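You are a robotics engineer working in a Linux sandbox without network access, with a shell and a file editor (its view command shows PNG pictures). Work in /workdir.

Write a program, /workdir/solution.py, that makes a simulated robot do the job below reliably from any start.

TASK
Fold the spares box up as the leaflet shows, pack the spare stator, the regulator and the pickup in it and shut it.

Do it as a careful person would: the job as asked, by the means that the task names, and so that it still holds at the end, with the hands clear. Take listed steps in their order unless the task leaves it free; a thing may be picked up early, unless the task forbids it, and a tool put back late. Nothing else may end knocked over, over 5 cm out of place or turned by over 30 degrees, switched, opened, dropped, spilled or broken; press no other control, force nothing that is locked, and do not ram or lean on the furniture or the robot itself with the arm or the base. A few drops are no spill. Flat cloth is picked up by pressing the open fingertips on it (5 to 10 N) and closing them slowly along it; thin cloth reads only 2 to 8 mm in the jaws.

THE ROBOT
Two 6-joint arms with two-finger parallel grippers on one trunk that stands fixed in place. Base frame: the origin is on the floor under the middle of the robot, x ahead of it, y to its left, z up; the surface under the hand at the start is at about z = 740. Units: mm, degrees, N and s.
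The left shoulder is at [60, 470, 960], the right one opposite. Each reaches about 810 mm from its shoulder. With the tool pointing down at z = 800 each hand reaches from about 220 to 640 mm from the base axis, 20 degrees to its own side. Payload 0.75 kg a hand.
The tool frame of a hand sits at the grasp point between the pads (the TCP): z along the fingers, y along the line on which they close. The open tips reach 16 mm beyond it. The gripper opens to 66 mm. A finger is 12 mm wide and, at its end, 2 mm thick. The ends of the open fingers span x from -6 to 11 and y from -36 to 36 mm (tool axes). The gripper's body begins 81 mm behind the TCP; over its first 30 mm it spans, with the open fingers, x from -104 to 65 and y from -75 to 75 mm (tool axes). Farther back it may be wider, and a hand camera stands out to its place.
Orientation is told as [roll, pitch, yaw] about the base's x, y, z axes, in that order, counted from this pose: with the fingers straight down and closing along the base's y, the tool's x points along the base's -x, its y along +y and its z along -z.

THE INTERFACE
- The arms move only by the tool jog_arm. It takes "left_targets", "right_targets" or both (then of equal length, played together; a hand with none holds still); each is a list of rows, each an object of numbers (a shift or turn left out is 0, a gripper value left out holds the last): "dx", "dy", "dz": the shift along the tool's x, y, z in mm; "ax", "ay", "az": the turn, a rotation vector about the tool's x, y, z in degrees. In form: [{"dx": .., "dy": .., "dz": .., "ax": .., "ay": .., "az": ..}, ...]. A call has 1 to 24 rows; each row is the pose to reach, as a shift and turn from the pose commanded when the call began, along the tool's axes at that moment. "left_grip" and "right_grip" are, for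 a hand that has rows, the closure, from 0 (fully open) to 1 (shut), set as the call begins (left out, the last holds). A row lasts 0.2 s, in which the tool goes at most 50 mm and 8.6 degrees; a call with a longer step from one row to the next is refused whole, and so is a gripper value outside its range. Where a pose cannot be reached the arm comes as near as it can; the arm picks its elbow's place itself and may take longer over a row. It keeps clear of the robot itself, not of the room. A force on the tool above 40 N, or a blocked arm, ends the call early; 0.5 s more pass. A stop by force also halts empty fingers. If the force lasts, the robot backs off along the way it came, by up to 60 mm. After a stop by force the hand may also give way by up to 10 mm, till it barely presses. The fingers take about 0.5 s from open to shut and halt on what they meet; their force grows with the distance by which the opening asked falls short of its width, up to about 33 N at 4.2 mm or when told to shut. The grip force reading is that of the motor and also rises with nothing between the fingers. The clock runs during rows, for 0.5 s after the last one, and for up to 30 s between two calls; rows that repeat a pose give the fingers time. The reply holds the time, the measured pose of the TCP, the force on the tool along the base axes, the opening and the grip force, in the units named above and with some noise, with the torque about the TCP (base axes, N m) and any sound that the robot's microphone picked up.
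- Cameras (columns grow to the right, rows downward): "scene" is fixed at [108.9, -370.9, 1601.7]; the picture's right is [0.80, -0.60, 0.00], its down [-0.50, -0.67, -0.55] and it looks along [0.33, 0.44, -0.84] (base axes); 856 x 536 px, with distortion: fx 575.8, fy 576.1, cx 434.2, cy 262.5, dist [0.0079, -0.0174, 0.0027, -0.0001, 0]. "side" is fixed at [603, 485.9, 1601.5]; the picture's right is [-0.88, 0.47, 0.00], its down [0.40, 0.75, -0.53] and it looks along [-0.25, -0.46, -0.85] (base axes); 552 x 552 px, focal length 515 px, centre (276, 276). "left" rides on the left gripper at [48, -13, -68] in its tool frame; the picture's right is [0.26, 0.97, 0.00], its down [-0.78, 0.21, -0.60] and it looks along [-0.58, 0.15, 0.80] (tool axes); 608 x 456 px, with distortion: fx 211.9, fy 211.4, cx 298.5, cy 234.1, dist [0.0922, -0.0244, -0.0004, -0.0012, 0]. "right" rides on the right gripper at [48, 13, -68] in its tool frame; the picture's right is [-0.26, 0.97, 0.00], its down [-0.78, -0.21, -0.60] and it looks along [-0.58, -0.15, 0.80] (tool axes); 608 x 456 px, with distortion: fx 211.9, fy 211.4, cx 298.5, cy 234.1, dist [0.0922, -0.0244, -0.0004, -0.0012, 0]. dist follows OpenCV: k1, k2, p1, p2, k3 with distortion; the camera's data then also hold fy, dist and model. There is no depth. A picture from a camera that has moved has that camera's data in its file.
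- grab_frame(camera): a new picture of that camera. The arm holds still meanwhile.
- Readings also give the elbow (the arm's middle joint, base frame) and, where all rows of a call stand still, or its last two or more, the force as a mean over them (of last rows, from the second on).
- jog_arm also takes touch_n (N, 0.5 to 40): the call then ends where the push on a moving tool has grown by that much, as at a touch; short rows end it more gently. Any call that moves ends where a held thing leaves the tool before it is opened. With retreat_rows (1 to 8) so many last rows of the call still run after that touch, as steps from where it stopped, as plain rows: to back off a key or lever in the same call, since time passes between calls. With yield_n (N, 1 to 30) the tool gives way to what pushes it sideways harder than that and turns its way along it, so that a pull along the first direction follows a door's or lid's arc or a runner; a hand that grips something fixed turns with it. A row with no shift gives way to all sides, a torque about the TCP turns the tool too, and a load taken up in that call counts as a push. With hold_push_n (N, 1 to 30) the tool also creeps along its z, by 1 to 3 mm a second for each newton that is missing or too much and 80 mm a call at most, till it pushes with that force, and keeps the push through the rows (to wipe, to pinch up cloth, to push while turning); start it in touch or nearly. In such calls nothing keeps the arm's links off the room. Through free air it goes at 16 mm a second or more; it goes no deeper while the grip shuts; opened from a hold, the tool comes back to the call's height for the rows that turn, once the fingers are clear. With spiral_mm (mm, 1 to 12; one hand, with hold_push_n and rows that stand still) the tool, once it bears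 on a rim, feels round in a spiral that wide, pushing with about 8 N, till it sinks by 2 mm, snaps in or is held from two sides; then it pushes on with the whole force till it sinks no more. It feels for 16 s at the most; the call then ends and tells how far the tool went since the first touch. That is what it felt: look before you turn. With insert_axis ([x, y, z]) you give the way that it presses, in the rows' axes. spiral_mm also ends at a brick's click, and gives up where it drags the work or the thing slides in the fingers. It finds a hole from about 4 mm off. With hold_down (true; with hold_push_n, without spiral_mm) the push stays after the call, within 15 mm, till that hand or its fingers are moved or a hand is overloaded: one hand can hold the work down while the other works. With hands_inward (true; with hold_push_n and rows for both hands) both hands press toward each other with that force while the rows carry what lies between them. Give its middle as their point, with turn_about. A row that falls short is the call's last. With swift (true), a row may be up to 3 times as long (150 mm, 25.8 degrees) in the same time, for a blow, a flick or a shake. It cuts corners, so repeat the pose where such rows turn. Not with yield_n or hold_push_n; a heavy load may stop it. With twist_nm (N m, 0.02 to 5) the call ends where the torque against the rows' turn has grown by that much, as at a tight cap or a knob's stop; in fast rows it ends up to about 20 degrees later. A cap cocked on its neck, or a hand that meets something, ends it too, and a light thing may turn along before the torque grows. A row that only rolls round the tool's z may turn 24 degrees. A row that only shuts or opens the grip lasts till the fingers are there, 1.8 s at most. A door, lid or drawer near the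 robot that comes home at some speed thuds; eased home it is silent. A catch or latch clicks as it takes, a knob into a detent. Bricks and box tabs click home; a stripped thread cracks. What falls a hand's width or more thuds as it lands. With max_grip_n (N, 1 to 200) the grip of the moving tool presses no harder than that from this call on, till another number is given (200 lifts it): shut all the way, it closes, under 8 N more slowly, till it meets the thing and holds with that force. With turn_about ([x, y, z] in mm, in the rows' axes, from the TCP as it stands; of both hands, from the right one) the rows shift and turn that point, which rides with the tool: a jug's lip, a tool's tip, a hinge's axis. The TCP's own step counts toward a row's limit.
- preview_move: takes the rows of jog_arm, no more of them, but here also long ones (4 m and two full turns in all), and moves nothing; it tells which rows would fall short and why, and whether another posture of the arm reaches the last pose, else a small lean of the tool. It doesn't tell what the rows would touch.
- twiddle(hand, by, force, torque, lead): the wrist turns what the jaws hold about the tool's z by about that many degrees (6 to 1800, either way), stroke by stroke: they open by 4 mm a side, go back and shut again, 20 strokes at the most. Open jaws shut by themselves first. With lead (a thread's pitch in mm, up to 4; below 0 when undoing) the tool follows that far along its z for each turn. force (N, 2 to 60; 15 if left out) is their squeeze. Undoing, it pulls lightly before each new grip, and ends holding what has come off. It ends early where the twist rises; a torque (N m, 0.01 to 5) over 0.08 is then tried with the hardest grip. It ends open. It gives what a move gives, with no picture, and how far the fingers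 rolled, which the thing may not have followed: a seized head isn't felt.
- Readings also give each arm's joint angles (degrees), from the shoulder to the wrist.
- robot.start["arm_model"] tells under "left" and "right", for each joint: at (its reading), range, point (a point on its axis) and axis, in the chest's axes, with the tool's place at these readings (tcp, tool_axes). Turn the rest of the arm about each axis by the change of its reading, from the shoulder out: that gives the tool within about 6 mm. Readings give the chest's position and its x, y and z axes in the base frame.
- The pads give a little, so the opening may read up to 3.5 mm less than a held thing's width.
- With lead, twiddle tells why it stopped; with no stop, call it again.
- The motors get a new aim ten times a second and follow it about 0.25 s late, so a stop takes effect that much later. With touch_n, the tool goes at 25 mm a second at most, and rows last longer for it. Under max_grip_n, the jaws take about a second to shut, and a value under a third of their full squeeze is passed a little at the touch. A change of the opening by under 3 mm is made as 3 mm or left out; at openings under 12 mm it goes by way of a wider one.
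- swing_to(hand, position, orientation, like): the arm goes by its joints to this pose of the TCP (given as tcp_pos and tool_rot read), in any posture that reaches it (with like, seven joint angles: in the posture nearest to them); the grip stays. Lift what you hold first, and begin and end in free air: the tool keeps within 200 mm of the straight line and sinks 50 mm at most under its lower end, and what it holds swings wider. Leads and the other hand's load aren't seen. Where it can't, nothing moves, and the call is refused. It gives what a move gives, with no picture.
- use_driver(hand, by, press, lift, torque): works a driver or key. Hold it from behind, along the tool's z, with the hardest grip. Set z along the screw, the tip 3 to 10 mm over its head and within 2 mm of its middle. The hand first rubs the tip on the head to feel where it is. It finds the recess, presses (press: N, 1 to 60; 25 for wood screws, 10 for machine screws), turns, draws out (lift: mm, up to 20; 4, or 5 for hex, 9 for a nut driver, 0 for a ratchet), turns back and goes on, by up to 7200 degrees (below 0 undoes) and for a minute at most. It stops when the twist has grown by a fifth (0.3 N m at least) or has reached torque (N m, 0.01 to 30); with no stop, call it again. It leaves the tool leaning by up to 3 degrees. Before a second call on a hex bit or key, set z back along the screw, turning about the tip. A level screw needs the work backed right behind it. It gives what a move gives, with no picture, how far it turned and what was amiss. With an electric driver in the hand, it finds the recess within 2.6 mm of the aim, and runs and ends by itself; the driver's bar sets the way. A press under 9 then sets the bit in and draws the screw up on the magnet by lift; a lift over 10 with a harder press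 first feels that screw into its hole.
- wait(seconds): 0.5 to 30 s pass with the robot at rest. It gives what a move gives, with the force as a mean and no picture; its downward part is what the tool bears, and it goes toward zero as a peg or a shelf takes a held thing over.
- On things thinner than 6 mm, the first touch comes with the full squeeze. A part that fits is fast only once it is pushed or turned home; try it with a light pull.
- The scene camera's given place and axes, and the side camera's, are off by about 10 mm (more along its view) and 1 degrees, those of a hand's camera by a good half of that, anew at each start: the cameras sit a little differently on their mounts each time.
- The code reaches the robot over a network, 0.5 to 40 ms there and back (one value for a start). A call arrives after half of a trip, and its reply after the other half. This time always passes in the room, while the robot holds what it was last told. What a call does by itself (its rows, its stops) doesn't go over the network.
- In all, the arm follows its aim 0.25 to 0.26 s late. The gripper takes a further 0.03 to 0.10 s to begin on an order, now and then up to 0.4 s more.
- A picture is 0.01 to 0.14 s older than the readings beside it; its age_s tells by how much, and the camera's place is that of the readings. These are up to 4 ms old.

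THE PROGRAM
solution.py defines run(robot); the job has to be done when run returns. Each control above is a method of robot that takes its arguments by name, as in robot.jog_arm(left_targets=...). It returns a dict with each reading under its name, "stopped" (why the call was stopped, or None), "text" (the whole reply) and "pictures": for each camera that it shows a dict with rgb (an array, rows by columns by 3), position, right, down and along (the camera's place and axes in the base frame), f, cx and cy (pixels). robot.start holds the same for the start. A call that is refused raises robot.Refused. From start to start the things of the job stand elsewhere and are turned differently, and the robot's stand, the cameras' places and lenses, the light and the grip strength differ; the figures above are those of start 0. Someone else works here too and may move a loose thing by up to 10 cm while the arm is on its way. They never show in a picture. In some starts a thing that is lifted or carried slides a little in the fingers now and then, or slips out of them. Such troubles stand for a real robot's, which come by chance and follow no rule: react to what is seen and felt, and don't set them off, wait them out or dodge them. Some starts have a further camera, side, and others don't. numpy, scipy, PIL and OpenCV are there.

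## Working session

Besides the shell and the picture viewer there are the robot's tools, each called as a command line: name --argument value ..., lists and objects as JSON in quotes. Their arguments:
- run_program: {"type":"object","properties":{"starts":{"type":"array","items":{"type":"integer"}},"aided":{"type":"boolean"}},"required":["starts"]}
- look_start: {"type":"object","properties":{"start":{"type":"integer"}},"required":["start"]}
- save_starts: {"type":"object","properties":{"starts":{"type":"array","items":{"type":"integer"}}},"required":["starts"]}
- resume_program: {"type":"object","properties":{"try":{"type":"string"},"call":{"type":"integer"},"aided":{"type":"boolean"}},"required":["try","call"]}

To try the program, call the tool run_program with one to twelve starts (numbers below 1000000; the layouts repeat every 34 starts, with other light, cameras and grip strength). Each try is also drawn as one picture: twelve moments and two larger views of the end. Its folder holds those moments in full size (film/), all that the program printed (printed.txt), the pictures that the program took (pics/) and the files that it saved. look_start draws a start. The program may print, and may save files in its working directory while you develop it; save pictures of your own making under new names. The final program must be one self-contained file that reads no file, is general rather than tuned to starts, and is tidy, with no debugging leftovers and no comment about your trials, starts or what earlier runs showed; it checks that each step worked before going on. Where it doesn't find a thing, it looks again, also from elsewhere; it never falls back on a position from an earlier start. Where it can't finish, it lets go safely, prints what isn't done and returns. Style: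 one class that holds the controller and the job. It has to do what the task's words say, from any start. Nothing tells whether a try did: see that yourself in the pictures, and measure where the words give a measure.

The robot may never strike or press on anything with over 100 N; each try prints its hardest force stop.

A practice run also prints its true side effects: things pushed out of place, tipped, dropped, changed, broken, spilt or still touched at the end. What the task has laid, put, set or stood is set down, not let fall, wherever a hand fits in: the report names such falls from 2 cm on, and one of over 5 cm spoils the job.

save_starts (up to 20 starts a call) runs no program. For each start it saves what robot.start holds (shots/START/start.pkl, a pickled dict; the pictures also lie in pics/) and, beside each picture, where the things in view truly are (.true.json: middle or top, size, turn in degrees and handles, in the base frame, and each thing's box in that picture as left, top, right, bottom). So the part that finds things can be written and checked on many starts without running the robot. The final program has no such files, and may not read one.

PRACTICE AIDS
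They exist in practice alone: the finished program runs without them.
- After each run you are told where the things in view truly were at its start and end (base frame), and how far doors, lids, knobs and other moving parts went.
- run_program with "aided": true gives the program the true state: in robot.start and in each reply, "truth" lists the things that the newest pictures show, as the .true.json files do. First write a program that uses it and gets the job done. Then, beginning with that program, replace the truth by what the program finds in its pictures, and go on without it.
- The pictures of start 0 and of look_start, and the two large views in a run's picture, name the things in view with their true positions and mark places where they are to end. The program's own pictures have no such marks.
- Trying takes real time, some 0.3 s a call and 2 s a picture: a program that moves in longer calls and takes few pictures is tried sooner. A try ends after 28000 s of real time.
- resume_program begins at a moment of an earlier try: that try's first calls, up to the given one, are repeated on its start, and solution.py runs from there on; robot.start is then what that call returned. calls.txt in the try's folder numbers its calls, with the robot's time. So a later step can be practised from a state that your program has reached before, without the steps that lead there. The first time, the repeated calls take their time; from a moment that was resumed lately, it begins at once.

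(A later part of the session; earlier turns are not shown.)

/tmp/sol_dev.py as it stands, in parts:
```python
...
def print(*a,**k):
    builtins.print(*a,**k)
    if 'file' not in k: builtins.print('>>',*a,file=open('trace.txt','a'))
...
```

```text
truly, at the end (base frame, mm): spares box middle [391.0, -78.0, 741.0], turned 2.0 degrees; spares box inside top [391.0, -76.0, 743.0], turned 2.0 degrees; spares box wall top middle [394.0, -152.0, 793.0], turned to 81.0 degrees (shut 90.0, open 0.0); spares box front wall middle [394.0, -155.0, 767.0], turned to 89.5 degrees (shut 90.0, open 0.0); spares box inner wall middle [394.0, -148.0, 768.0], turned to 98.1 degrees (shut 90.0, open 0.0); spares box lid flap middle [394.0, -143.0, 772.0], turned to 87.4 degrees (shut 90.0, open 0.0); spares box lid middle [391.0, -71.0, 793.0], turned to 92.3 degrees (shut 90.0, open 0.0); spares box left lid wing middle [299.0, -78.0, 773.0], turned to 89.0 degrees (shut 90.0, open 0.0); spares box left side middle [295.0, -82.0, 767.0], turned to 89.9 degrees (shut 90.0, open 0.0); spares box right lid wing middle [483.0, -71.0, 773.0], turned to 89.8 degrees (shut 90.0, open 0.0); spares box right side middle [488.0, -75.0, 767.0], turned to 89.8 degrees (shut 90.0, open 0.0); leaflet middle [668.0, 217.0, 873.0], turned -85.0 degrees; spares box back wall middle [388.0, 0.0, 767.0], turned to 87.5 degrees (shut 90.0, open 0.0); nozzle middle [410.0, -595.0, 764.0], turned 90.0 degrees; nozzle cap middle [326.0, -604.0, 757.0], turned 93.0 degrees; nozzle cap middle [260.0, -604.0, 757.0], turned 90.0 degrees
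truly, parts that move: spares box back wall turns from 90 (shut) to 0 (open) degrees: -0 at the start, -6 to 90.5 on the way, 87.5 at the end; spares box right side turns from 90 (shut) to 0 (open) degrees: 0 at the start, 0 to 161.3 on the way, 89.8 at the end; spares box right back ear turns from 90 (shut) to 0 (open) degrees: 0 at the start, -78.8 to 165 on the way, 89.4 at the end; spares box lid turns from 90 (shut) to 0 (open) degrees: 0 at the start, -0.4 to 93 on the way, 92.3 at the end; spares box front wall turns from 90 (shut) to 0 (open) degrees: -0 at the start, -5.7 to 90.6 on the way, 89.5 at the end; spares box right lid wing turns from 90 (shut) to 0 (open) degrees: 0 at the start, 0 to 172 on the way, 89.8 at the end; spares box right front ear turns from 90 (shut) to 0 (open) degrees: -0 at the start, -78.9 to 161.1 on the way, 89.6 at the end; spares box left side turns from 90 (shut) to 0 (open) degrees: 0 at the start, 0 to 161.4 on the way, 89.9 at the end
Trying to move the stator out of the way: stopped in row 4 (right hand): the held thing left the tool; the commanded pose is now the measured one.
Trying to move the stator out of the way: stopped in row 4 (right hand): the held thing left the tool; the commanded pose is now the measured one.
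The box is folded, packed and shut.

start 1006: the program ran to its end; ended at 1099 s after 767 calls; force stops 0; side effects: none; picture: runs/097_start1006/film.png
truly, at the start (base frame, mm): spares box middle [498.0, 253.0, 741.0], turned 22.0 degrees; spare stator middle [562.0, -245.0, 753.0], turned 39.0 degrees; spares box inside top [498.0, 255.0, 743.0], turned 22.0 degrees; regulator middle [419.0, -214.0, 751.0], turned 35.0 degrees; pickup middle [443.0, -17.0, 750.0], turned -108.0 degrees; spares box left side middle [385.0, 207.0, 741.0], turned to 0.0 degrees (shut 90.0, open 0.0); spares box left back ear middle [347.0, 301.0, 741.0], turned to 0.0 degrees (shut 90.0, open 0.0); spares box left front ear middle [425.0, 112.0, 741.0], turned to -0.0 degrees (shut 90.0, open 0.0); spares box back wall middle [460.0, 348.0, 741.0], turned to -0.0 degrees (shut 90.0, open 0.0); spares box front wall middle [537.0, 159.0, 741.0], turned to -0.0 degrees (shut 90.0, open 0.0); spares box wall top middle [548.0, 132.0, 741.0], turned to -0.0 degrees (shut 90.0, open 0.0); spares box left lid wing middle [318.0, 398.0, 741.0], turned to 0.0 degrees (shut 90.0, open 0.0); spares box inner wall middle [559.0, 106.0, 741.0], turned to -0.0 degrees (shut 90.0, open 0.0); spares box lid middle [423.0, 438.0, 741.0], turned to 0.0 degrees (shut 90.0, open 0.0); spares box right side middle [611.0, 300.0, 741.0], turned to 0.0 degrees (shut 90.0, open 0.0); spares box right back ear middle [573.0, 394.0, 741.0], turned to 0.0 degrees (shut 90.0, open 0.0)
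truly, at the end (base frame, mm): spares box middle [388.0, -82.0, 741.0], turned 3.0 degrees; spares box inside top [388.0, -80.0, 743.0], turned 3.0 degrees; spares box wall top middle [392.0, -156.0, 793.0], turned to 80.4 degrees (shut 90.0, open 0.0); spares box front wall middle [392.0, -159.0, 767.0], turned to 89.5 degrees (shut 90.0, open 0.0); spares box lid flap middle [392.0, -147.0, 775.0], turned to 88.5 degrees (shut 90.0, open 0.0); spares box inner wall middle [392.0, -152.0, 769.0], turned to 98.7 degrees (shut 90.0, open 0.0); spares box lid middle [388.0, -75.0, 795.0], turned to 91.0 degrees (shut 90.0, open 0.0); spares box left lid wing middle [296.0, -83.0, 775.0], turned to 88.9 degrees (shut 90.0, open 0.0); spares box left side middle [292.0, -87.0, 767.0], turned to 89.5 degrees (shut 90.0, open 0.0); spares box right lid wing middle [481.0, -74.0, 775.0], turned to 89.0 degrees (shut 90.0, open 0.0); spares box right side middle [485.0, -77.0, 767.0], turned to 89.5 degrees (shut 90.0, open 0.0); nozzle cap middle [360.0, -554.0, 757.0], turned 90.0 degrees; nozzle cap middle [426.0, -554.0, 757.0], turned 93.0 degrees; nozzle middle [510.0, -545.0, 764.0], turned 90.0 degrees; spares box back wall middle [385.0, -4.0, 767.0], turned to 87.4 degrees (shut 90.0, open 0.0); nozzle middle [510.0, -595.0, 764.0], turned 90.0 degrees
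truly, parts that move: spares box left side turns from 90 (shut) to 0 (open) degrees: 0 at the start, 0 to 161.9 on the way, 89.5 at the end; spares box left back ear turns from 90 (shut) to 0 (open) degrees: 0 at the start, -78.9 to 163.8 on the way, 89.4 at the end; spares box left front ear turns from 90 (shut) to 0 (open) degrees: -0 at the start, -78.9 to 163.6 on the way, 89.6 at the end; spares box back wall turns from 90 (shut) to 0 (open) degrees: -0 at the start, -5.5 to 90.5 on the way, 87.4 at the end; spares box front wall turns from 90 (shut) to 0 (open) degrees: -0 at the start, -3.7 to 90.6 on the way, 89.5 at the end; spares box wall top turns from 90 (shut) to 0 (open) degrees: -0 at the start, -0.5 to 98.5 on the way, 80.4 at the end; spares box left lid wing turns from 90 (shut) to 0 (open) degrees: 0 at the start, 0 to 172 on the way, 88.9 at the end; spares box inner wall turns from 90 (shut) to 0 (open) degrees: -0 at the start, -0 to 108.7 on the way, 98.7 at the end
The box is folded, packed and shut.

start 1007: the program ran to its end; ended at 1101 s after 792 calls; force stops 0; side effects: none; picture: runs/097_start1007/film.png
truly, at the start (base frame, mm): spares box middle [342.0, 137.0, 741.0], turned 7.0 degrees; spare stator middle [545.0, -172.0, 753.0], turned 39.0 degrees; spares box inside top [341.0, 139.0, 743.0], turned 7.0 degrees; regulator middle [364.0, -158.0, 751.0], turned 154.0 degrees; pickup middle [423.0, -305.0, 750.0], turned 137.0 degrees; spares box front wall middle [355.0, 36.0, 741.0], turned to -0.0 degrees (shut 90.0, open 0.0); spares box wall top middle [359.0, 7.0, 741.0], turned to -0.0 degrees (shut 90.0, open 0.0); spares box inner wall middle [362.0, -21.0, 741.0], turned to -0.0 degrees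 (shut 90.0, open 0.0); spares box left side middle [220.0, 121.0, 741.0], turned to 0.0 degrees (shut 90.0, open 0.0); spares box left front ear middle [234.0, 20.0, 741.0], turned to -0.0 degrees (shut 90.0, open 0.0); spares box right side middle [463.0, 153.0, 741.0], turned to 0.0 degrees (shut 90.0, open 0.0); spares box right front ear middle [476.0, 51.0, 741.0], turned to -0.0 degrees (shut 90.0, open 0.0); spares box back wall middle [328.0, 239.0, 741.0], turned to -0.0 degrees (shut 90.0, open 0.0); spares box left back ear middle [207.0, 222.0, 741.0], turned to 0.0 degrees (shut 90.0, open 0.0); spares box right back ear middle [449.0, 254.0, 741.0], turned to 0.0 degrees (shut 90.0, open 0.0); spares box lid middle [316.0, 335.0, 741.0], turned to 0.0 degrees (shut 90.0, open 0.0)
truly, at the end (base frame, mm): spares box middle [391.0, -93.0, 741.0], turned 1.0 degrees; spares box inside top [391.0, -92.0, 743.0], turned 1.0 degrees; spares box wall top middle [393.0, -167.0, 793.0], turned to 79.8 degrees (shut 90.0, open 0.0); spares box front wall middle [393.0, -170.0, 767.0], turned to 89.5 degrees (shut 90.0, open 0.0); spares box lid flap middle [393.0, -158.0, 773.0], turned to 87.9 degrees (shut 90.0, open 0.0); spares box inner wall middle [393.0, -163.0, 769.0], turned to 99.2 degrees (shut 90.0, open 0.0); spares box lid middle [391.0, -86.0, 793.0], turned to 91.7 degrees (shut 90.0, open 0.0); spares box left lid wing middle [300.0, -91.0, 774.0], turned to 92.4 degrees (shut 90.0, open 0.0); spares box left side middle [295.0, -95.0, 767.0], turned to 89.9 degrees (shut 90.0, open 0.0); spares box right lid wing middle [483.0, -88.0, 774.0], turned to 89.3 degrees (shut 90.0, open 0.0); spares box right side middle [488.0, -91.0, 767.0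], turned to 89.7 degrees (shut 90.0, open 0.0); spares box back wall middle [390.0, -15.0, 767.0], turned to 87.5 degrees (shut 90.0, open 0.0); leaflet middle [699.0, 155.0, 873.0], turned -88.0 degrees; nozzle middle [410.0, -695.0, 764.0], turned 90.0 degrees; nozzle cap middle [326.0, -704.0, 757.0], turned 93.0 degrees
truly, parts that move: spares box front wall turns from 90 (shut) to 0 (open) degrees: -0 at the start, -4.8 to 90.6 on the way, 89.5 at the end; spares box wall top turns from 90 (shut) to 0 (open) degrees: -0 at the start, -0.6 to 98.4 on the way, 79.8 at the end; spares box inner wall turns from 90 (shut) to 0 (open) degrees: -0 at the start, -0 to 112.2 on the way, 99.2 at the end; spares box left side turns from 90 (shut) to 0 (open) degrees: 0 at the start, 0 to 161.6 on the way, 89.9 at the end; spares box left front ear turns from 90 (shut) to 0 (open) degrees: -0 at the start, -78.9 to 161.3 on the way, 89.6 at the end; spares box right side turns from 90 (shut) to 0 (open) degrees: 0 at the start, 0 to 161 on the way, 89.7 at the end; spares box right front ear turns from 90 (shut) to 0 (open) degrees: -0 at the start, -77.9 to 162.4 on the way, 89.6 at the end; spares box back wall turns from 90 (shut) to 0 (open) degrees: -0 at the start, -2.2 to 90.5 on the way, 87.5 at the end
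Trying to move the stator out of the way: stopped in row 7 (right hand): the held thing left the tool; the commanded pose is now the measured one.
The box is folded, packed and shut.

start 1008: the program ran to its end; ended at 1049 s after 781 calls; force stops 0; side effects: none; picture: runs/097_start1008/film.png
truly, at the start (base frame, mm): spares box middle [389.0, 154.0, 741.0], turned -4.0 degrees; spare stator middle [407.0, -248.0, 753.0], turned -22.0 degrees; spares box inside top [389.0, 156.0, 743.0], turned -4.0 degrees; regulator middle [317.0, -140.0, 751.0], turned -121.0 degrees; pickup middle [508.0, -217.0, 750.0], turned -168.0 degrees; spares box left side middle [267.0, 163.0, 741.0], turned to 0.0 degrees (shut 90.0, open 0.0); spares box front wall middle [381.0, 52.0, 741.0], turned to -0.0 degrees (shut 90.0, open 0.0); spares box left front ear middle [260.0, 61.0, 741.0], turned to -0.0 degrees (shut 90.0, open 0.0); spares box wall top middle [379.0, 23.0, 741.0], turned to -0.0 degrees (shut 90.0, open 0.0); spares box back wall middle [396.0, 256.0, 741.0], turned to -0.0 degrees (shut 90.0, open 0.0); spares box left back ear middle [274.0, 264.0, 741.0], turned to 0.0 degrees (shut 90.0, open 0.0); spares box inner wall middle [377.0, -5.0, 741.0], turned to -0.0 degrees (shut 90.0, open 0.0); spares box right side middle [511.0, 145.0, 741.0], turned to 0.0 degrees (shut 90.0, open 0.0); spares box right front ear middle [503.0, 43.0, 741.0], turned to -0.0 degrees (shut 90.0, open 0.0); spares box right back ear middle [518.0, 247.0, 741.0], turned to 0.0 degrees (shut 90.0, open 0.0); spares box lid middle [403.0, 353.0, 741.0], turned to 0.0 degrees (shut 90.0, open 0.0)
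truly, at the end (base frame, mm): spares box middle [390.0, -88.0, 741.0], turned 1.0 degrees; spares box inside top [390.0, -87.0, 743.0], turned 1.0 degrees; spares box wall top middle [391.0, -162.0, 793.0], turned to 80.2 degrees (shut 90.0, open 0.0); spares box front wall middle [391.0, -165.0, 767.0], turned to 89.5 degrees (shut 90.0, open 0.0); spares box lid flap middle [391.0, -153.0, 776.0], turned to 88.6 degrees (shut 90.0, open 0.0); spares box inner wall middle [391.0, -158.0, 769.0], turned to 98.9 degrees (shut 90.0, open 0.0); spares box lid middle [390.0, -81.0, 795.0], turned to 90.8 degrees (shut 90.0, open 0.0); spares box left lid wing middle [298.0, -86.0, 775.0], turned to 89.6 degrees (shut 90.0, open 0.0); spares box left side middle [293.0, -90.0, 767.0], turned to 89.9 degrees (shut 90.0, open 0.0); spares box right lid wing middle [482.0, -83.0, 775.0], turned to 89.3 degrees (shut 90.0, open 0.0); spares box right side middle [486.0, -87.0, 767.0], turned to 89.5 degrees (shut 90.0, open 0.0); spares box back wall middle [389.0, -10.0, 767.0], turned to 87.4 degrees (shut 90.0, open 0.0); nozzle cap middle [376.0, -604.0, 757.0], turned 93.0 degrees; nozzle cap middle [310.0, -604.0, 757.0], turned 90.0 degrees; nozzle middle [460.0, -595.0, 764.0], turned 90.0 degrees; nozzle middle [460.0, -645.0, 764.0], turned 90.0 degrees
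truly, parts that move: spares box left side turns from 90 (shut) to 0 (open) degrees: 0 at the start, 0 to 161.7 on the way, 89.9 at the end; spares box front wall turns from 90 (shut) to 0 (open) degrees: -0 at the start, -4.1 to 90.6 on the way, 89.5 at the end; spares box left front ear turns from 90 (shut) to 0 (open) degrees: -0 at the start, -78.9 to 164.4 on the way, 89.6 at the end; spares box wall top turns from 90 (shut) to 0 (open) degrees: -0 at the start, -0.4 to 98.4 on the way, 80.2 at the end; spares box back wall turns from 90 (shut) to 0 (open) degrees: -0 at the start, -6 to 90.5 on the way, 87.4 at the end; spares box left back ear turns from 90 (shut) to 0 (open) degrees: 0 at the start, -78.8 to 163.7 on the way, 89.4 at the end; spares box inner wall turns from 90 (shut) to 0 (open) degrees: -0 at the start, -0 to 108.1 on the way, 98.9 at the end; spares box right side turns from 90 (shut) to 0 (open) degrees: 0 at the start, 0 to 160.4 on the way, 89.5 at the end
The box is folded, packed and shut.

start 1009: the program ran to its end; ended at 1149 s after 808 calls; force stops 0; side effects: none; picture: runs/097_start1009/film.png
truly, at the start (base frame, mm): spares box middle [430.0, 122.0, 741.0], turned 3.0 degrees; spare stator middle [599.0, -248.0, 753.0], turned 130.0 degrees; spares box inside top [430.0, 123.0, 743.0], turned 3.0 degrees; regulator middle [348.0, -217.0, 751.0], turned -84.0 degrees; pickup middle [399.0, -141.0, 750.0], turned -99.0 degrees; spares box left side middle [308.0, 116.0, 741.0], turned to 0.0 degrees (shut 90.0, open 0.0); spares box left front ear middle [313.0, 13.0, 741.0], turned to -0.0 degrees (shut 90.0, open 0.0); spares box left back ear middle [303.0, 218.0, 741.0], turned to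 0.0 degrees (shut 90.0, open 0.0); spares box inner wall middle [437.0, -38.0, 741.0], turned to -0.0 degrees (shut 90.0, open 0.0); spares box front wall middle [434.0, 19.0, 741.0], turned to -0.0 degrees (shut 90.0, open 0.0); spares box wall top middle [436.0, -9.0, 741.0], turned to -0.0 degrees (shut 90.0, open 0.0); spares box back wall middle [425.0, 224.0, 741.0], turned to -0.0 degrees (shut 90.0, open 0.0); spares box left lid wing middle [309.0, 319.0, 741.0], turned to 0.0 degrees (shut 90.0, open 0.0); spares box lid middle [420.0, 321.0, 741.0], turned to 0.0 degrees (shut 90.0, open 0.0); spares box right side middle [552.0, 127.0, 741.0], turned to 0.0 degrees (shut 90.0, open 0.0); spares box right front ear middle [556.0, 25.0, 741.0], turned to -0.0 degrees (shut 90.0, open 0.0)
truly, at the end (base frame, mm): spares box middle [397.0, -84.0, 741.0], turned 0.0 degrees; spares box inside top [397.0, -82.0, 743.0], turned 0.0 degrees; spares box wall top middle [397.0, -157.0, 793.0], turned to 79.9 degrees (shut 90.0, open 0.0); spares box front wall middle [397.0, -160.0, 767.0], turned to 89.5 degrees (shut 90.0, open 0.0); spares box inner wall middle [397.0, -153.0, 769.0], turned to 99.2 degrees (shut 90.0, open 0.0); spares box lid flap middle [397.0, -149.0, 773.0], turned to 87.6 degrees (shut 90.0, open 0.0); spares box lid middle [397.0, -76.0, 793.0], turned to 92.0 degrees (shut 90.0, open 0.0); spares box left lid wing middle [304.0, -80.0, 774.0], turned to 88.3 degrees (shut 90.0, open 0.0); spares box left side middle [300.0, -84.0, 767.0], turned to 89.8 degrees (shut 90.0, open 0.0); spares box right lid wing middle [489.0, -80.0, 774.0], turned to 88.4 degrees (shut 90.0, open 0.0); spares box right side middle [493.0, -83.0, 767.0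], turned to 89.6 degrees (shut 90.0, open 0.0); spares box back wall middle [397.0, -6.0, 767.0], turned to 87.5 degrees (shut 90.0, open 0.0); nozzle cap middle [376.0, -604.0, 757.0], turned 93.0 degrees; nozzle cap middle [310.0, -604.0, 757.0], turned 90.0 degrees; nozzle middle [460.0, -595.0, 764.0], turned 90.0 degrees; nozzle middle [460.0, -645.0, 764.0], turned 90.0 degrees
truly, parts that move: spares box left side turns from 90 (shut) to 0 (open) degrees: 0 at the start, 0 to 161.7 on the way, 89.8 at the end; spares box left front ear turns from 90 (shut) to 0 (open) degrees: -0 at the start, -78.9 to 164 on the way, 89.6 at the end; spares box left back ear turns from 90 (shut) to 0 (open) degrees: 0 at the start, -78.9 to 164.1 on the way, 89.4 at the end; spares box inner wall turns from 90 (shut) to 0 (open) degrees: -0 at the start, -0 to 109.1 on the way, 99.2 at the end; spares box front wall turns from 90 (shut) to 0 (open) degrees: -0 at the start, -5.9 to 90.6 on the way, 89.5 at the end; spares box wall top turns from 90 (shut) to 0 (open) degrees: -0 at the start, -0.6 to 98.5 on the way, 79.9 at the end; spares box back wall turns from 90 (shut) to 0 (open) degrees: -0 at the start, -3.3 to 90.5 on the way, 87.5 at the end; spares box left lid wing turns from 90 (shut) to 0 (open) degrees: 0 at the start, 0 to 172 on the way, 88.3 at the end
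Trying to pack the stator: stopped in row 5 (right hand): the held thing left the tool; the commanded pose is now the measured one.
The box is folded, packed and shut.

start 1010: the program ran to its end; ended at 1088 s after 791 calls; force stops 0; side effects: none; picture: runs/097_start1010/film.png
truly, at the start (base frame, mm): spares box middle [405.0, 136.0, 741.0], turned 26.0 degrees; spare stator middle [536.0, -95.0, 753.0], turned 160.0 degrees; spares box inside top [404.0, 138.0, 743.0], turned 26.0 degrees; regulator middle [315.0, -99.0, 751.0], turned 115.0 degrees; pickup middle [334.0, -261.0, 750.0], turned 156.0 degrees; spares box left side middle [295.0, 82.0, 741.0], turned to 0.0 degrees (shut 90.0, open 0.0); spares box left back ear middle [250.0, 173.0, 741.0], turned to 0.0 degrees (shut 90.0, open 0.0); spares box back wall middle [359.0, 228.0, 741.0], turned to -0.0 degrees (shut 90.0, open 0.0); spares box left front ear middle [341.0, -10.0, 741.0], turned to -0.0 degrees (shut 90.0, open 0.0); spares box front wall middle [450.0, 45.0, 741.0], turned to -0.0 degrees (shut 90.0, open 0.0); spares box left lid wing middle [215.0, 268.0, 741.0], turned to 0.0 degrees (shut 90.0, open 0.0); spares box lid middle [316.0, 315.0, 741.0], turned to 0.0 degrees (shut 90.0, open 0.0); spares box wall top middle [463.0, 19.0, 741.0], turned to -0.0 degrees (shut 90.0, open 0.0); spares box right side middle [514.0, 191.0, 741.0], turned to 0.0 degrees (shut 90.0, open 0.0); spares box right back ear middle [469.0, 282.0, 741.0], turned to 0.0 degrees (shut 90.0, open 0.0); spares box inner wall middle [476.0, -7.0, 741.0], turned to -0.0 degrees (shut 90.0, open 0.0)
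truly, at the end (base frame, mm): spares box middle [391.0, -87.0, 741.0], turned 2.0 degrees; spares box inside top [391.0, -86.0, 743.0], turned 2.0 degrees; spares box wall top middle [393.0, -161.0, 793.0], turned to 80.0 degrees (shut 90.0, open 0.0); spares box front wall middle [393.0, -164.0, 767.0], turned to 89.5 degrees (shut 90.0, open 0.0); spares box lid flap middle [393.0, -152.0, 774.0], turned to 88.1 degrees (shut 90.0, open 0.0); spares box inner wall middle [393.0, -157.0, 769.0], turned to 99.1 degrees (shut 90.0, open 0.0); spares box lid middle [391.0, -80.0, 794.0], turned to 91.5 degrees (shut 90.0, open 0.0); spares box left lid wing middle [299.0, -86.0, 774.0], turned to 88.9 degrees (shut 90.0, open 0.0); spares box left side middle [295.0, -90.0, 767.0], turned to 89.8 degrees (shut 90.0, open 0.0); spares box right lid wing middle [483.0, -81.0, 774.0], turned to 89.3 degrees (shut 90.0, open 0.0); spares box right side middle [488.0, -85.0, 767.0], turned to 89.8 degrees (shut 90.0, open 0.0); nozzle middle [410.0, -545.0, 764.0], turned 90.0 degrees; nozzle cap middle [326.0, -554.0, 757.0], turned 93.0 degrees; nozzle cap middle [260.0, -554.0, 757.0], turned 90.0 degrees; spares box back wall middle [389.0, -10.0, 767.0], turned to 87.4 degrees (shut 90.0, open 0.0); primer bottle middle [495.0, -575.0, 785.0], turned -90.0 degrees
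truly, parts that move: spares box left side turns from 90 (shut) to 0 (open) degrees: 0 at the start, 0 to 161.7 on the way, 89.8 at the end; spares box left back ear turns from 90 (shut) to 0 (open) degrees: 0 at the start, -78.9 to 164.4 on the way, 89.4 at the end; spares box back wall turns from 90 (shut) to 0 (open) degrees: -0 at the start, -1.4 to 90.5 on the way, 87.4 at the end; spares box left front ear turns from 90 (shut) to 0 (open) degrees: -0 at the start, -78.9 to 161.9 on the way, 89.6 at the end; spares box front wall turns from 90 (shut) to 0 (open) degrees: -0 at the start, -2.5 to 90.6 on the way, 89.5 at the end; spares box left lid wing turns from 90 (shut) to 0 (open) degrees: 0 at the start, 0 to 172 on the way, 88.9 at the end; spares box lid turns from 90 (shut) to 0 (open) degrees: 0 at the start, -0.2 to 92.2 on the way, 91.5 at the end; spares box wall top turns from 90 (shut) to 0 (open) degrees: -0 at the start, -0.7 to 98.4 on the way, 80 at the end
Trying to pack the pickup: the jaws missed the pickup.
The box is folded, packed and shut.

start 1011: the program ran to its end; ended at 1078 s after 786 calls; force stops 0; side effects: none; picture: runs/097_start1011/film.png
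truly, at the start (base frame, mm): spares box middle [373.0, 216.0, 741.0], turned 12.0 degrees; spare stator middle [432.0, -44.0, 753.0], turned -68.0 degrees; spares box inside top [372.0, 217.0, 743.0], turned 12.0 degrees; regulator middle [432.0, -171.0, 751.0], turned -111.0 degrees; pickup middle [310.0, -70.0, 750.0], turned -145.0 degrees; spares box front wall middle [394.0, 116.0, 741.0], turned to -0.0 degrees (shut 90.0, open 0.0); spares box wall top middle [400.0, 87.0, 741.0], turned to -0.0 degrees (shut 90.0, open 0.0); spares box left side middle [253.0, 190.0, 741.0], turned to 0.0 degrees (shut 90.0, open 0.0); spares box back wall middle [351.0, 316.0, 741.0], turned to -0.0 degrees (shut 90.0, open 0.0); spares box right side middle [492.0, 241.0, 741.0], turned to 0.0 degrees (shut 90.0, open 0.0); spares box inner wall middle [406.0, 60.0, 741.0], turned to -0.0 degrees (shut 90.0, open 0.0); spares box left front ear middle [275.0, 90.0, 741.0], turned to -0.0 degrees (shut 90.0, open 0.0); spares box right front ear middle [513.0, 141.0, 741.0], turned to -0.0 degrees (shut 90.0, open 0.0); spares box left back ear middle [232.0, 290.0, 741.0], turned to 0.0 degrees (shut 90.0, open 0.0); spares box right back ear middle [471.0, 341.0, 741.0], turned to 0.0 degrees (shut 90.0, open 0.0); spares box lid middle [331.0, 411.0, 741.0], turned to 0.0 degrees (shut 90.0, open 0.0)
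truly, at the end (base frame, mm): spares box middle [388.0, -83.0, 741.0], turned 3.0 degrees; spares box inside top [388.0, -82.0, 743.0], turned 3.0 degrees; spares box wall top middle [392.0, -157.0, 793.0], turned to 81.0 degrees (shut 90.0, open 0.0); spares box front wall middle [392.0, -160.0, 767.0], turned to 89.5 degrees (shut 90.0, open 0.0); spares box inner wall middle [391.0, -153.0, 768.0], turned to 98.1 degrees (shut 90.0, open 0.0); spares box lid flap middle [391.0, -148.0, 771.0], turned to 87.2 degrees (shut 90.0, open 0.0); spares box lid middle [388.0, -76.0, 792.0], turned to 92.5 degrees (shut 90.0, open 0.0); spares box left lid wing middle [296.0, -83.0, 773.0], turned to 89.7 degrees (shut 90.0, open 0.0); spares box left side middle [292.0, -87.0, 767.0], turned to 89.9 degrees (shut 90.0, open 0.0); spares box right lid wing middle [480.0, -75.0, 773.0], turned to 88.9 degrees (shut 90.0, open 0.0); spares box right side middle [485.0, -79.0, 767.0], turned to 89.8 degrees (shut 90.0, open 0.0); nozzle middle [410.0, -545.0, 764.0], turned 90.0 degrees; nozzle cap middle [326.0, -554.0, 757.0], turned 93.0 degrees; nozzle cap middle [260.0, -554.0, 757.0], turned 90.0 degrees; spares box back wall middle [385.0, -6.0, 767.0], turned to 87.5 degrees (shut 90.0, open 0.0); primer bottle middle [495.0, -575.0, 785.0], turned -90.0 degrees
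truly, parts that move: spares box front wall turns from 90 (shut) to 0 (open) degrees: -0 at the start, -3.8 to 90.6 on the way, 89.5 at the end; spares box wall top turns from 90 (shut) to 0 (open) degrees: -0 at the start, -0.6 to 98.5 on the way, 81 at the end; spares box left side turns from 90 (shut) to 0 (open) degrees: 0 at the start, 0 to 161.7 on the way, 89.9 at the end; spares box back wall turns from 90 (shut) to 0 (open) degrees: -0 at the start, -3.5 to 90.5 on the way, 87.5 at the end; spares box right side turns from 90 (shut) to 0 (open) degrees: 0 at the start, 0 to 160.8 on the way, 89.8 at the end; spares box inner wall turns from 90 (shut) to 0 (open) degrees: -0 at the start, -0 to 109.5 on the way, 98.1 at the end; spares box left front ear turns from 90 (shut) to 0 (open) degrees: -0 at the start, -78.8 to 161.2 on the way, 89.6 at the end; spares box right front ear turns from 90 (shut) to 0 (open) degrees: -0 at the start, -77.3 to 161.2 on the way, 89.6 at the end
The box is folded, packed and shut.
```

View /workdir/runs/097_start1002/film.png

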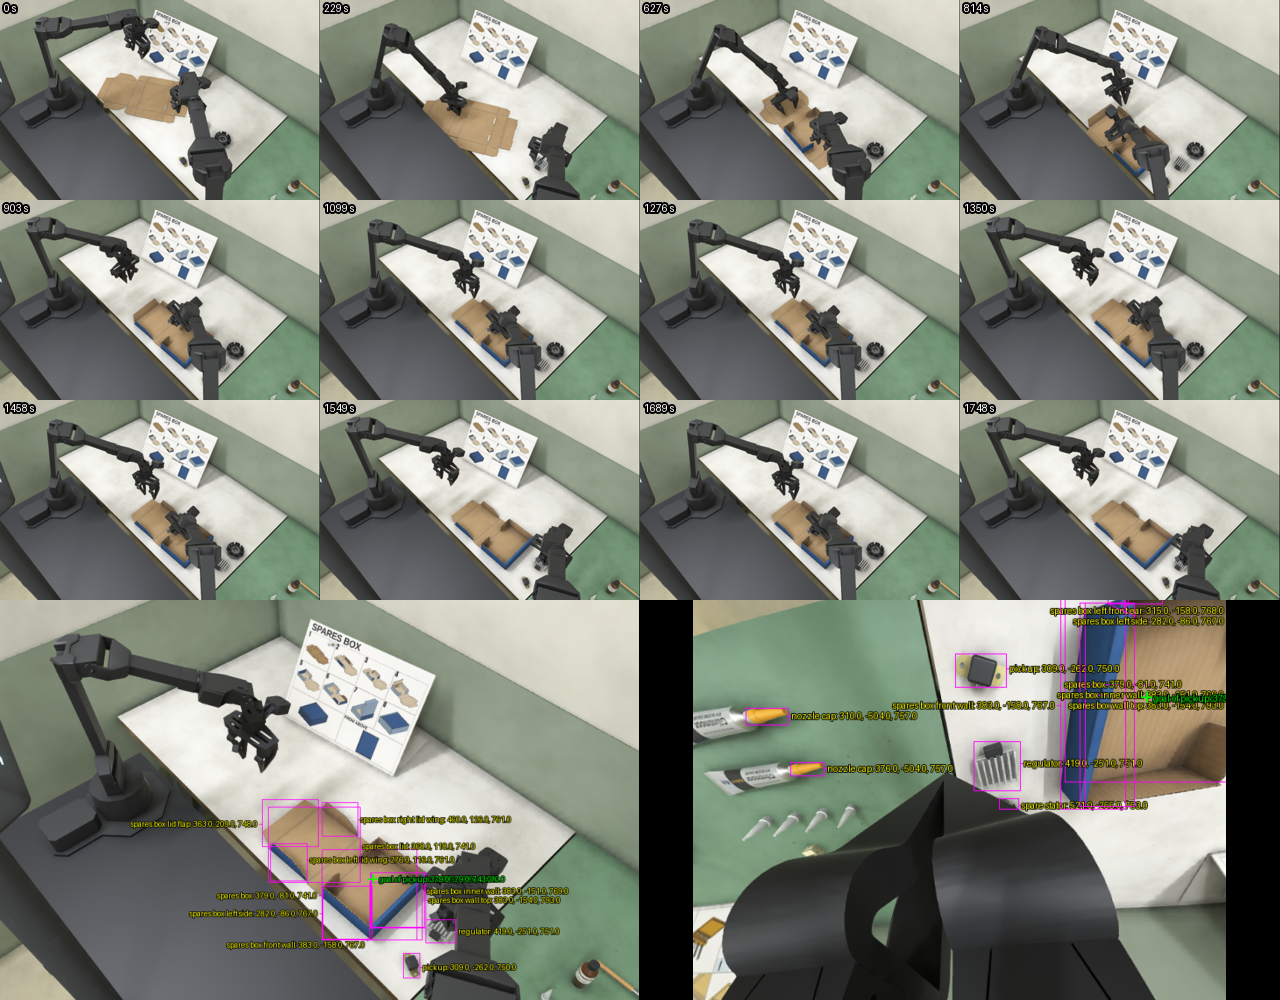

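```bash
cd /workdir; cp solution.py old/final_097.py; ls runs/097_start1002; ls runs/097_start1002/pics | wc -l; ls runs/097_start1002/pics | grep png | tr '\n' ' ' | cut -c1-3000; grep -v "jog_arm" runs/097_start1002/calls.txt | awk '$1>400 && $1<680' | awk '{printf "%s:%s ",$1,substr($4,1,2)}'
```

```text
calls.txt
film
film.png
pics
printed.txt
solution.py
784
000_left.png 000_right.png 000_scene.png 000_side.png 006_scene.png 007_side.png 008_left.png 009_right.png 012_left.png 015_left.png 019_left.png 024_right.png 026_right.png 030_right.png 032_left.png 034_right.png 035_scene.png 036_side.png 042_right.png 045_right.png 048_right.png 051_right.png 061_right.png 080_right.png 1004_left.png 1005_right.png 1006_scene.png 1007_side.png 1011_left.png 1012_right.png 1025_left.png 1026_right.png 1027_scene.png 1028_side.png 102_right.png 1032_left.png 1033_right.png 1043_left.png 1044_right.png 1045_scene.png 1046_side.png 1053_left.png 1054_right.png 1055_scene.png 1056_side.png 1060_right.png 1061_scene.png 1072_left.png 1073_right.png 1082_left.png 1083_right.png 1084_scene.png 1085_side.png 108_right.png 1090_left.png 1091_right.png 1101_left.png 1102_right.png 1103_scene.png 1104_side.png 1109_left.png 1110_right.png 1121_left.png 1122_right.png 1123_scene.png 1124_side.png 1129_left.png 1130_right.png 1139_left.png 113_right.png 1140_right.png 1141_scene.png 1142_side.png 1147_left.png 1148_right.png 1161_left.png 1162_right.png 1163_scene.png 1164_side.png 1169_left.png 1170_right.png 117_right.png 1181_left.png 1182_right.png 1183_scene.png 1184_side.png 1189_left.png 1190_right.png 1200_left.png 1201_right.png 1202_scene.png 1203_side.png 1210_left.png 1211_right.png 1212_scene.png 1213_side.png 1217_right.png 1218_scene.png 1226_left.png 1227_right.png 1237_left.png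 1238_right.png 1239_scene.png 1240_side.png 1244_left.png 1245_right.png 1255_left.png 1256_right.png 1257_scene.png 1258_side.png 1262_left.png 1263_right.png 1273_left.png 1274_right.png 1275_scene.png 1276_side.png 1280_left.png 1281_right.png 1291_left.png 1292_right.png 1293_scene.png 1294_side.png 1298_left.png 1299_right.png 1310_left.png 1311_right.png 1312_scene.png 1313_side.png 1317_left.png 1318_right.png 1327_left.png 1328_right.png 1329_scene.png 1330_side.png 1334_left.png 1335_right.png 1345_left.png 1346_right.png 1347_scene.png 1348_side.png 140_left.png 141_scene.png 152_left.png 153_right.png 154_scene.png 155_side.png 160_left.png 161_scene.png 172_right.png 173_scene.png 187_left.png 188_right.png 189_scene.png 190_side.png 200_right.png 201_scene.png 211_left.png 212_right.png 225_left.png 226_right.png 227_scene.png 228_side.png 247_left.png 248_right.png 249_scene.png 250_side.png 256_right.png 257_scene.png 266_left.png 267_right.png 268_scene.png 269_side.png 276_left.png 277_right.png 278_scene.png 279_side.png 283_right.png 284_scene.png 295_left.png 296_right.png 308_left.png 309_right.png 310_scene.png 311_side.png 319_left.png 320_right.png 321_scene.png 322_side.png 327_left.png 328_right.png 337_left.png 338_right.png 339_scene.png 340_side.png 355_left.png 356_right.png 357_scene.png 358_side.png 364_right.png 365_scene.png 375_left.png 376_right.png 377_scene.png 378_side.png 384_left.png 385_right.png 396_left.png 397_right.png 398_scene.png 399_side.png 406_left.png 407_right.png 408_scene.png 
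408:gr 409:gr 419:gr 420:gr 428:gr 429:gr 430:gr 431:gr 438:gr 439:gr 440:gr 441:gr 448:gr 449:gr 457:gr 458:gr 459:gr 460:gr 466:gr 467:gr 476:gr 477:gr 486:gr 487:gr 488:gr 489:gr 510:gr 511:gr 512:gr 513:gr 518:gr 519:gr 525:gr 526:gr 527:gr 528:gr 532:gr 533:gr 544:gr 545:gr 554:gr 555:gr 556:gr 557:gr 569:gr 570:gr 571:gr 572:gr 577:gr 578:gr 587:gr 588:gr 595:gr 596:gr 597:gr 598:gr 614:gr 615:gr 616:gr 617:gr 623:gr 624:gr 630:gr 631:gr 632:gr 633:gr 637:gr 638:gr 646:gr 647:gr 655:gr 656:gr 657:gr 658:gr 670:gr 671:gr 672:gr 673:gr 679:gr 
```

```bash
cd /workdir && ls runs/097_start1002/pics | grep png | sort -n | awk -F_ '$1>520 && $1<790' | tr '\n' ' '; grep -v "jog_arm\|grab" runs/097_start1002/calls.txt | head; python3 - <<'E'
from PIL import Image, ImageDraw
import glob
fs=sorted(glob.glob('/workdir/runs/097_start1002/pics/*_side.png'),key=lambda f:int(f.split('/')[-1].split('_')[0]))
fs=[f for f in fs if 520<int(f.split('/')[-1].split('_')[0])<790][:12]
W=Image.new('RGB',(4*330,3*300))
for k,f in enumerate(fs):
    im=Image.open(f).crop((130,130,460,430)); ImageDraw.Draw(im).text((3,3),f.split('/')[-1],fill='red'); W.paste(im,(k%4*330,k//4*300))
W.save('/workdir/m.png')
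E
```

```text
523_left.png 524_right.png 525_scene.png 526_side.png 547_left.png 548_right.png 549_scene.png 550_side.png 555_right.png 556_scene.png 562_left.png 563_right.png 564_scene.png 565_side.png 569_right.png 570_scene.png 581_left.png 582_right.png 591_left.png 592_right.png 593_scene.png 594_side.png 606_left.png 607_right.png 608_scene.png 609_side.png 614_right.png 615_scene.png 624_left.png 625_right.png 632_left.png 633_right.png 634_scene.png 635_side.png 651_left.png 652_right.png 653_scene.png 654_side.png 660_right.png 661_scene.png 667_left.png 668_right.png 669_scene.png 670_side.png 674_right.png 675_scene.png 683_left.png 684_right.png 692_left.png 693_right.png 694_scene.png 695_side.png 707_left.png 708_right.png 709_scene.png 710_side.png 716_right.png 717_scene.png 723_left.png 724_right.png 725_scene.png 726_side.png 730_right.png 731_scene.png 739_left.png 740_right.png 749_left.png 750_right.png 751_scene.png 752_side.png 756_right.png 757_scene.png 765_left.png 766_right.png 779_left.png 780_right.png 781_scene.png 782_side.png 786_left.png 787_right.png 1 0.8 s swing_to
3 4.2 s swing_to
706 918.9 s swing_to
710 924.4 s swing_to
858 1124.8 s swing_to
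862 1130.5 s swing_to
1010 1329.9 s swing_to
1014 1335.6 s swing_to
1167 1540.4 s swing_to
1171 1546.1 s swing_to
```

View /workdir/m.png

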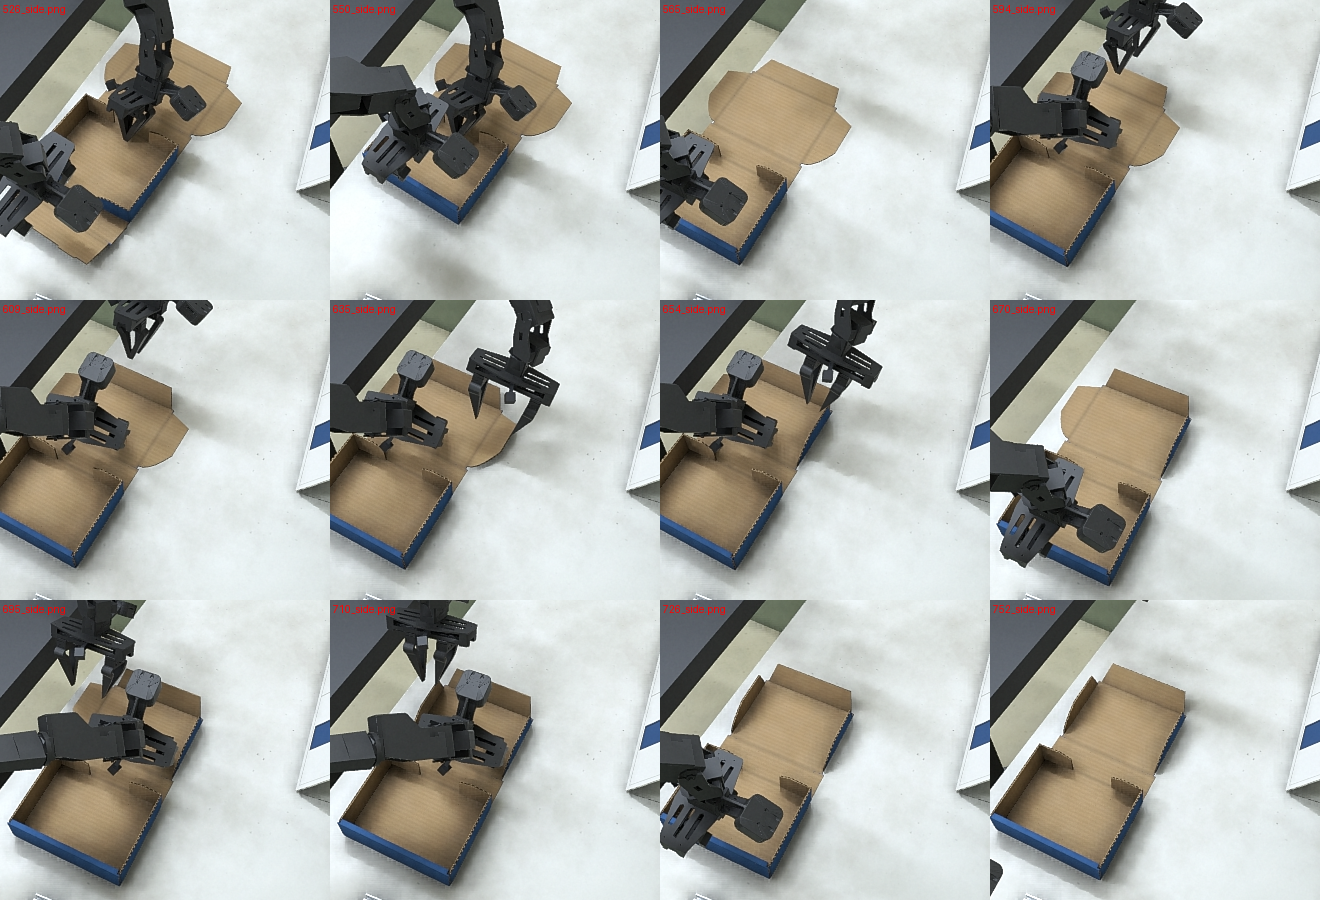

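```bash
cd /workdir && sed -n 690,707p runs/097_start1002/calls.txt | tr '\n' ';'; echo; for d in runs/09[36]_* runs/089_*; do grep -o "flap=[0-9]*/[0-9]*" $d/trace.txt | tail -1 | cut -d= -f2; done | sort -t/ -k2 -n | tr '\n' ' '; cat > solution.py <<'E'
def run(robot):
    print(robot.start['left_tcp_pos'],robot.start['left_tool_rot'],robot.start['right_tcp_pos'])
    for c in ('side','left'):
        r=robot.grab_frame(camera=c)
        print([(t['name'],t.get('now'),t['centre']) for t in r['truth'] if 'flap' in t['name'] or t['name']=='spares box'])
E
```

```text
690 901.4 s jog_arm;691 902.1 s jog_arm;692 903.0 s jog_arm;693 903.0 s grab_frame;694 903.1 s grab_frame;695 906.0 s jog_arm;696 907.0 s jog_arm;697 907.9 s jog_arm;698 908.8 s jog_arm;699 912.5 s jog_arm;700 913.4 s jog_arm;701 914.3 s jog_arm;702 914.3 s grab_frame;703 914.3 s grab_frame;704 916.5 s jog_arm;705 918.2 s jog_arm;706 918.9 s swing_to;707 920.8 s jog_arm;
65/64 65/64 65/64 66/64 66/64 66/65 68/65 67/67 68/67 68/67 67/68 68/68 68/68 68/68 68/68 69/68 69/68 69/68 70/68 68/69 69/69 69/69 69/69 69/69 69/69 69/69 70/69 70/69 70/69 70/69 70/70 70/70 71/71 71/71 71/71 72/72 
```

resume_program --try "097_start1002" --call 703 --aided true

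```text
start 1002: the program ran to its end; ended at 914 s after 2 calls; force stops 0; side effects: kit box back is still touched; picture: runs/098_start1002/film.png
truly, at the start (base frame, mm): spares box middle [468.0, 244.0, 741.0], turned 34.0 degrees; spare stator middle [524.0, -177.0, 753.0], turned 73.0 degrees; spares box inside top [467.0, 246.0, 743.0], turned 34.0 degrees; regulator middle [514.0, -58.0, 751.0], turned -66.0 degrees; pickup middle [307.0, -129.0, 750.0], turned 81.0 degrees; spares box back wall middle [411.0, 329.0, 741.0], turned to -0.0 degrees (shut 90.0, open 0.0); spares box left front ear middle [423.0, 91.0, 741.0], turned to -0.0 degrees (shut 90.0, open 0.0); spares box left back ear middle [310.0, 261.0, 741.0], turned to 0.0 degrees (shut 90.0, open 0.0); spares box left side middle [366.0, 176.0, 741.0], turned to 0.0 degrees (shut 90.0, open 0.0); spares box lid middle [357.0, 410.0, 741.0], turned to -0.0 degrees (shut 90.0, open 0.0); spares box right back ear middle [513.0, 396.0, 741.0], turned to 0.0 degrees (shut 90.0, open 0.0); spares box left lid wing middle [263.0, 351.0, 741.0], turned to 0.0 degrees (shut 90.0, open 0.0); spares box right side middle [569.0, 312.0, 741.0], turned to 0.0 degrees (shut 90.0, open 0.0); spares box front wall middle [524.0, 159.0, 741.0], turned to -0.0 degrees (shut 90.0, open 0.0); spares box right lid wing middle [448.0, 474.0, 741.0], turned to 0.0 degrees (shut 90.0, open 0.0); spares box wall top middle [540.0, 135.0, 741.0], turned to -0.0 degrees (shut 90.0, open 0.0)
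truly, at the end (base frame, mm): spares box middle [381.0, -75.0, 741.0], turned 3.0 degrees; spare stator middle [521.0, -255.0, 753.0], turned 66.0 degrees; spares box inside top [381.0, -73.0, 743.0], turned 3.0 degrees; regulator middle [419.0, -251.0, 751.0], turned -83.0 degrees; pickup middle [309.0, -262.0, 750.0], turned 66.0 degrees; spares box back wall middle [375.0, 27.0, 741.0], turned to 0.0 degrees (shut 90.0, open 0.0); spares box lid flap middle [365.0, 205.0, 760.0], turned to 63.6 degrees (shut 90.0, open 0.0); spares box right back ear middle [445.0, 3.0, 767.0], turned to 88.3 degrees (shut 90.0, open 0.0); spares box left back ear middle [309.0, -5.0, 767.0], turned to 88.1 degrees (shut 90.0, open 0.0); spares box lid middle [370.0, 124.0, 741.0], turned to 0.0 degrees (shut 90.0, open 0.0); spares box left lid wing middle [278.0, 122.0, 761.0], turned to 89.4 degrees (shut 90.0, open 0.0); spares box right lid wing middle [461.0, 132.0, 761.0], turned to 90.1 degrees (shut 90.0, open 0.0); spares box right side middle [478.0, -69.0, 767.0], turned to 89.1 degrees (shut 90.0, open 0.0); spares box left side middle [284.0, -81.0, 767.0], turned to 89.0 degrees (shut 90.0, open 0.0); spares box inner wall middle [385.0, -145.0, 769.0], turned to 99.7 degrees (shut 90.0, open 0.0); spares box front wall middle [386.0, -152.0, 767.0], turned to 89.5 degrees (shut 90.0, open 0.0)
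truly, parts that move: spares box back wall turns from 90 (shut) to 0 (open) degrees: -0 at the start, -2.7 to 1.2 on the way, 0 at the end; spares box left front ear turns from 90 (shut) to 0 (open) degrees: -0 at the start, -78.1 to 162.5 on the way, 89.6 at the end; spares box left back ear turns from 90 (shut) to 0 (open) degrees: 0 at the start, -78.1 to 163.2 on the way, 88.1 at the end; spares box left side turns from 90 (shut) to 0 (open) degrees: 0 at the start, 0 to 161 on the way, 89 at the end; spares box lid turns from 90 (shut) to 0 (open) degrees: -0 at the start, -0.4 to 3.5 on the way, 0 at the end; spares box right back ear turns from 90 (shut) to 0 (open) degrees: 0 at the start, -78.8 to 164.7 on the way, 88.3 at the end; spares box left lid wing turns from 90 (shut) to 0 (open) degrees: 0 at the start, 0 to 172 on the way, 89.4 at the end; spares box right side turns from 90 (shut) to 0 (open) degrees: 0 at the start, 0 to 161.2 on the way, 89.1 at the end
[370.7, 197.2, 819.8] [-18.1, 6.8, 8.9] [381.5, 15.5, 758.6]
[('spares box', None, [381.0, -75.0, 741.0]), ('spares box lid flap', 63.6, [365.0, 205.0, 760.0])]
[('spares box', None, [381.0, -75.0, 741.0]), ('spares box lid flap', 63.6, [365.0, 205.0, 760.0])]
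```

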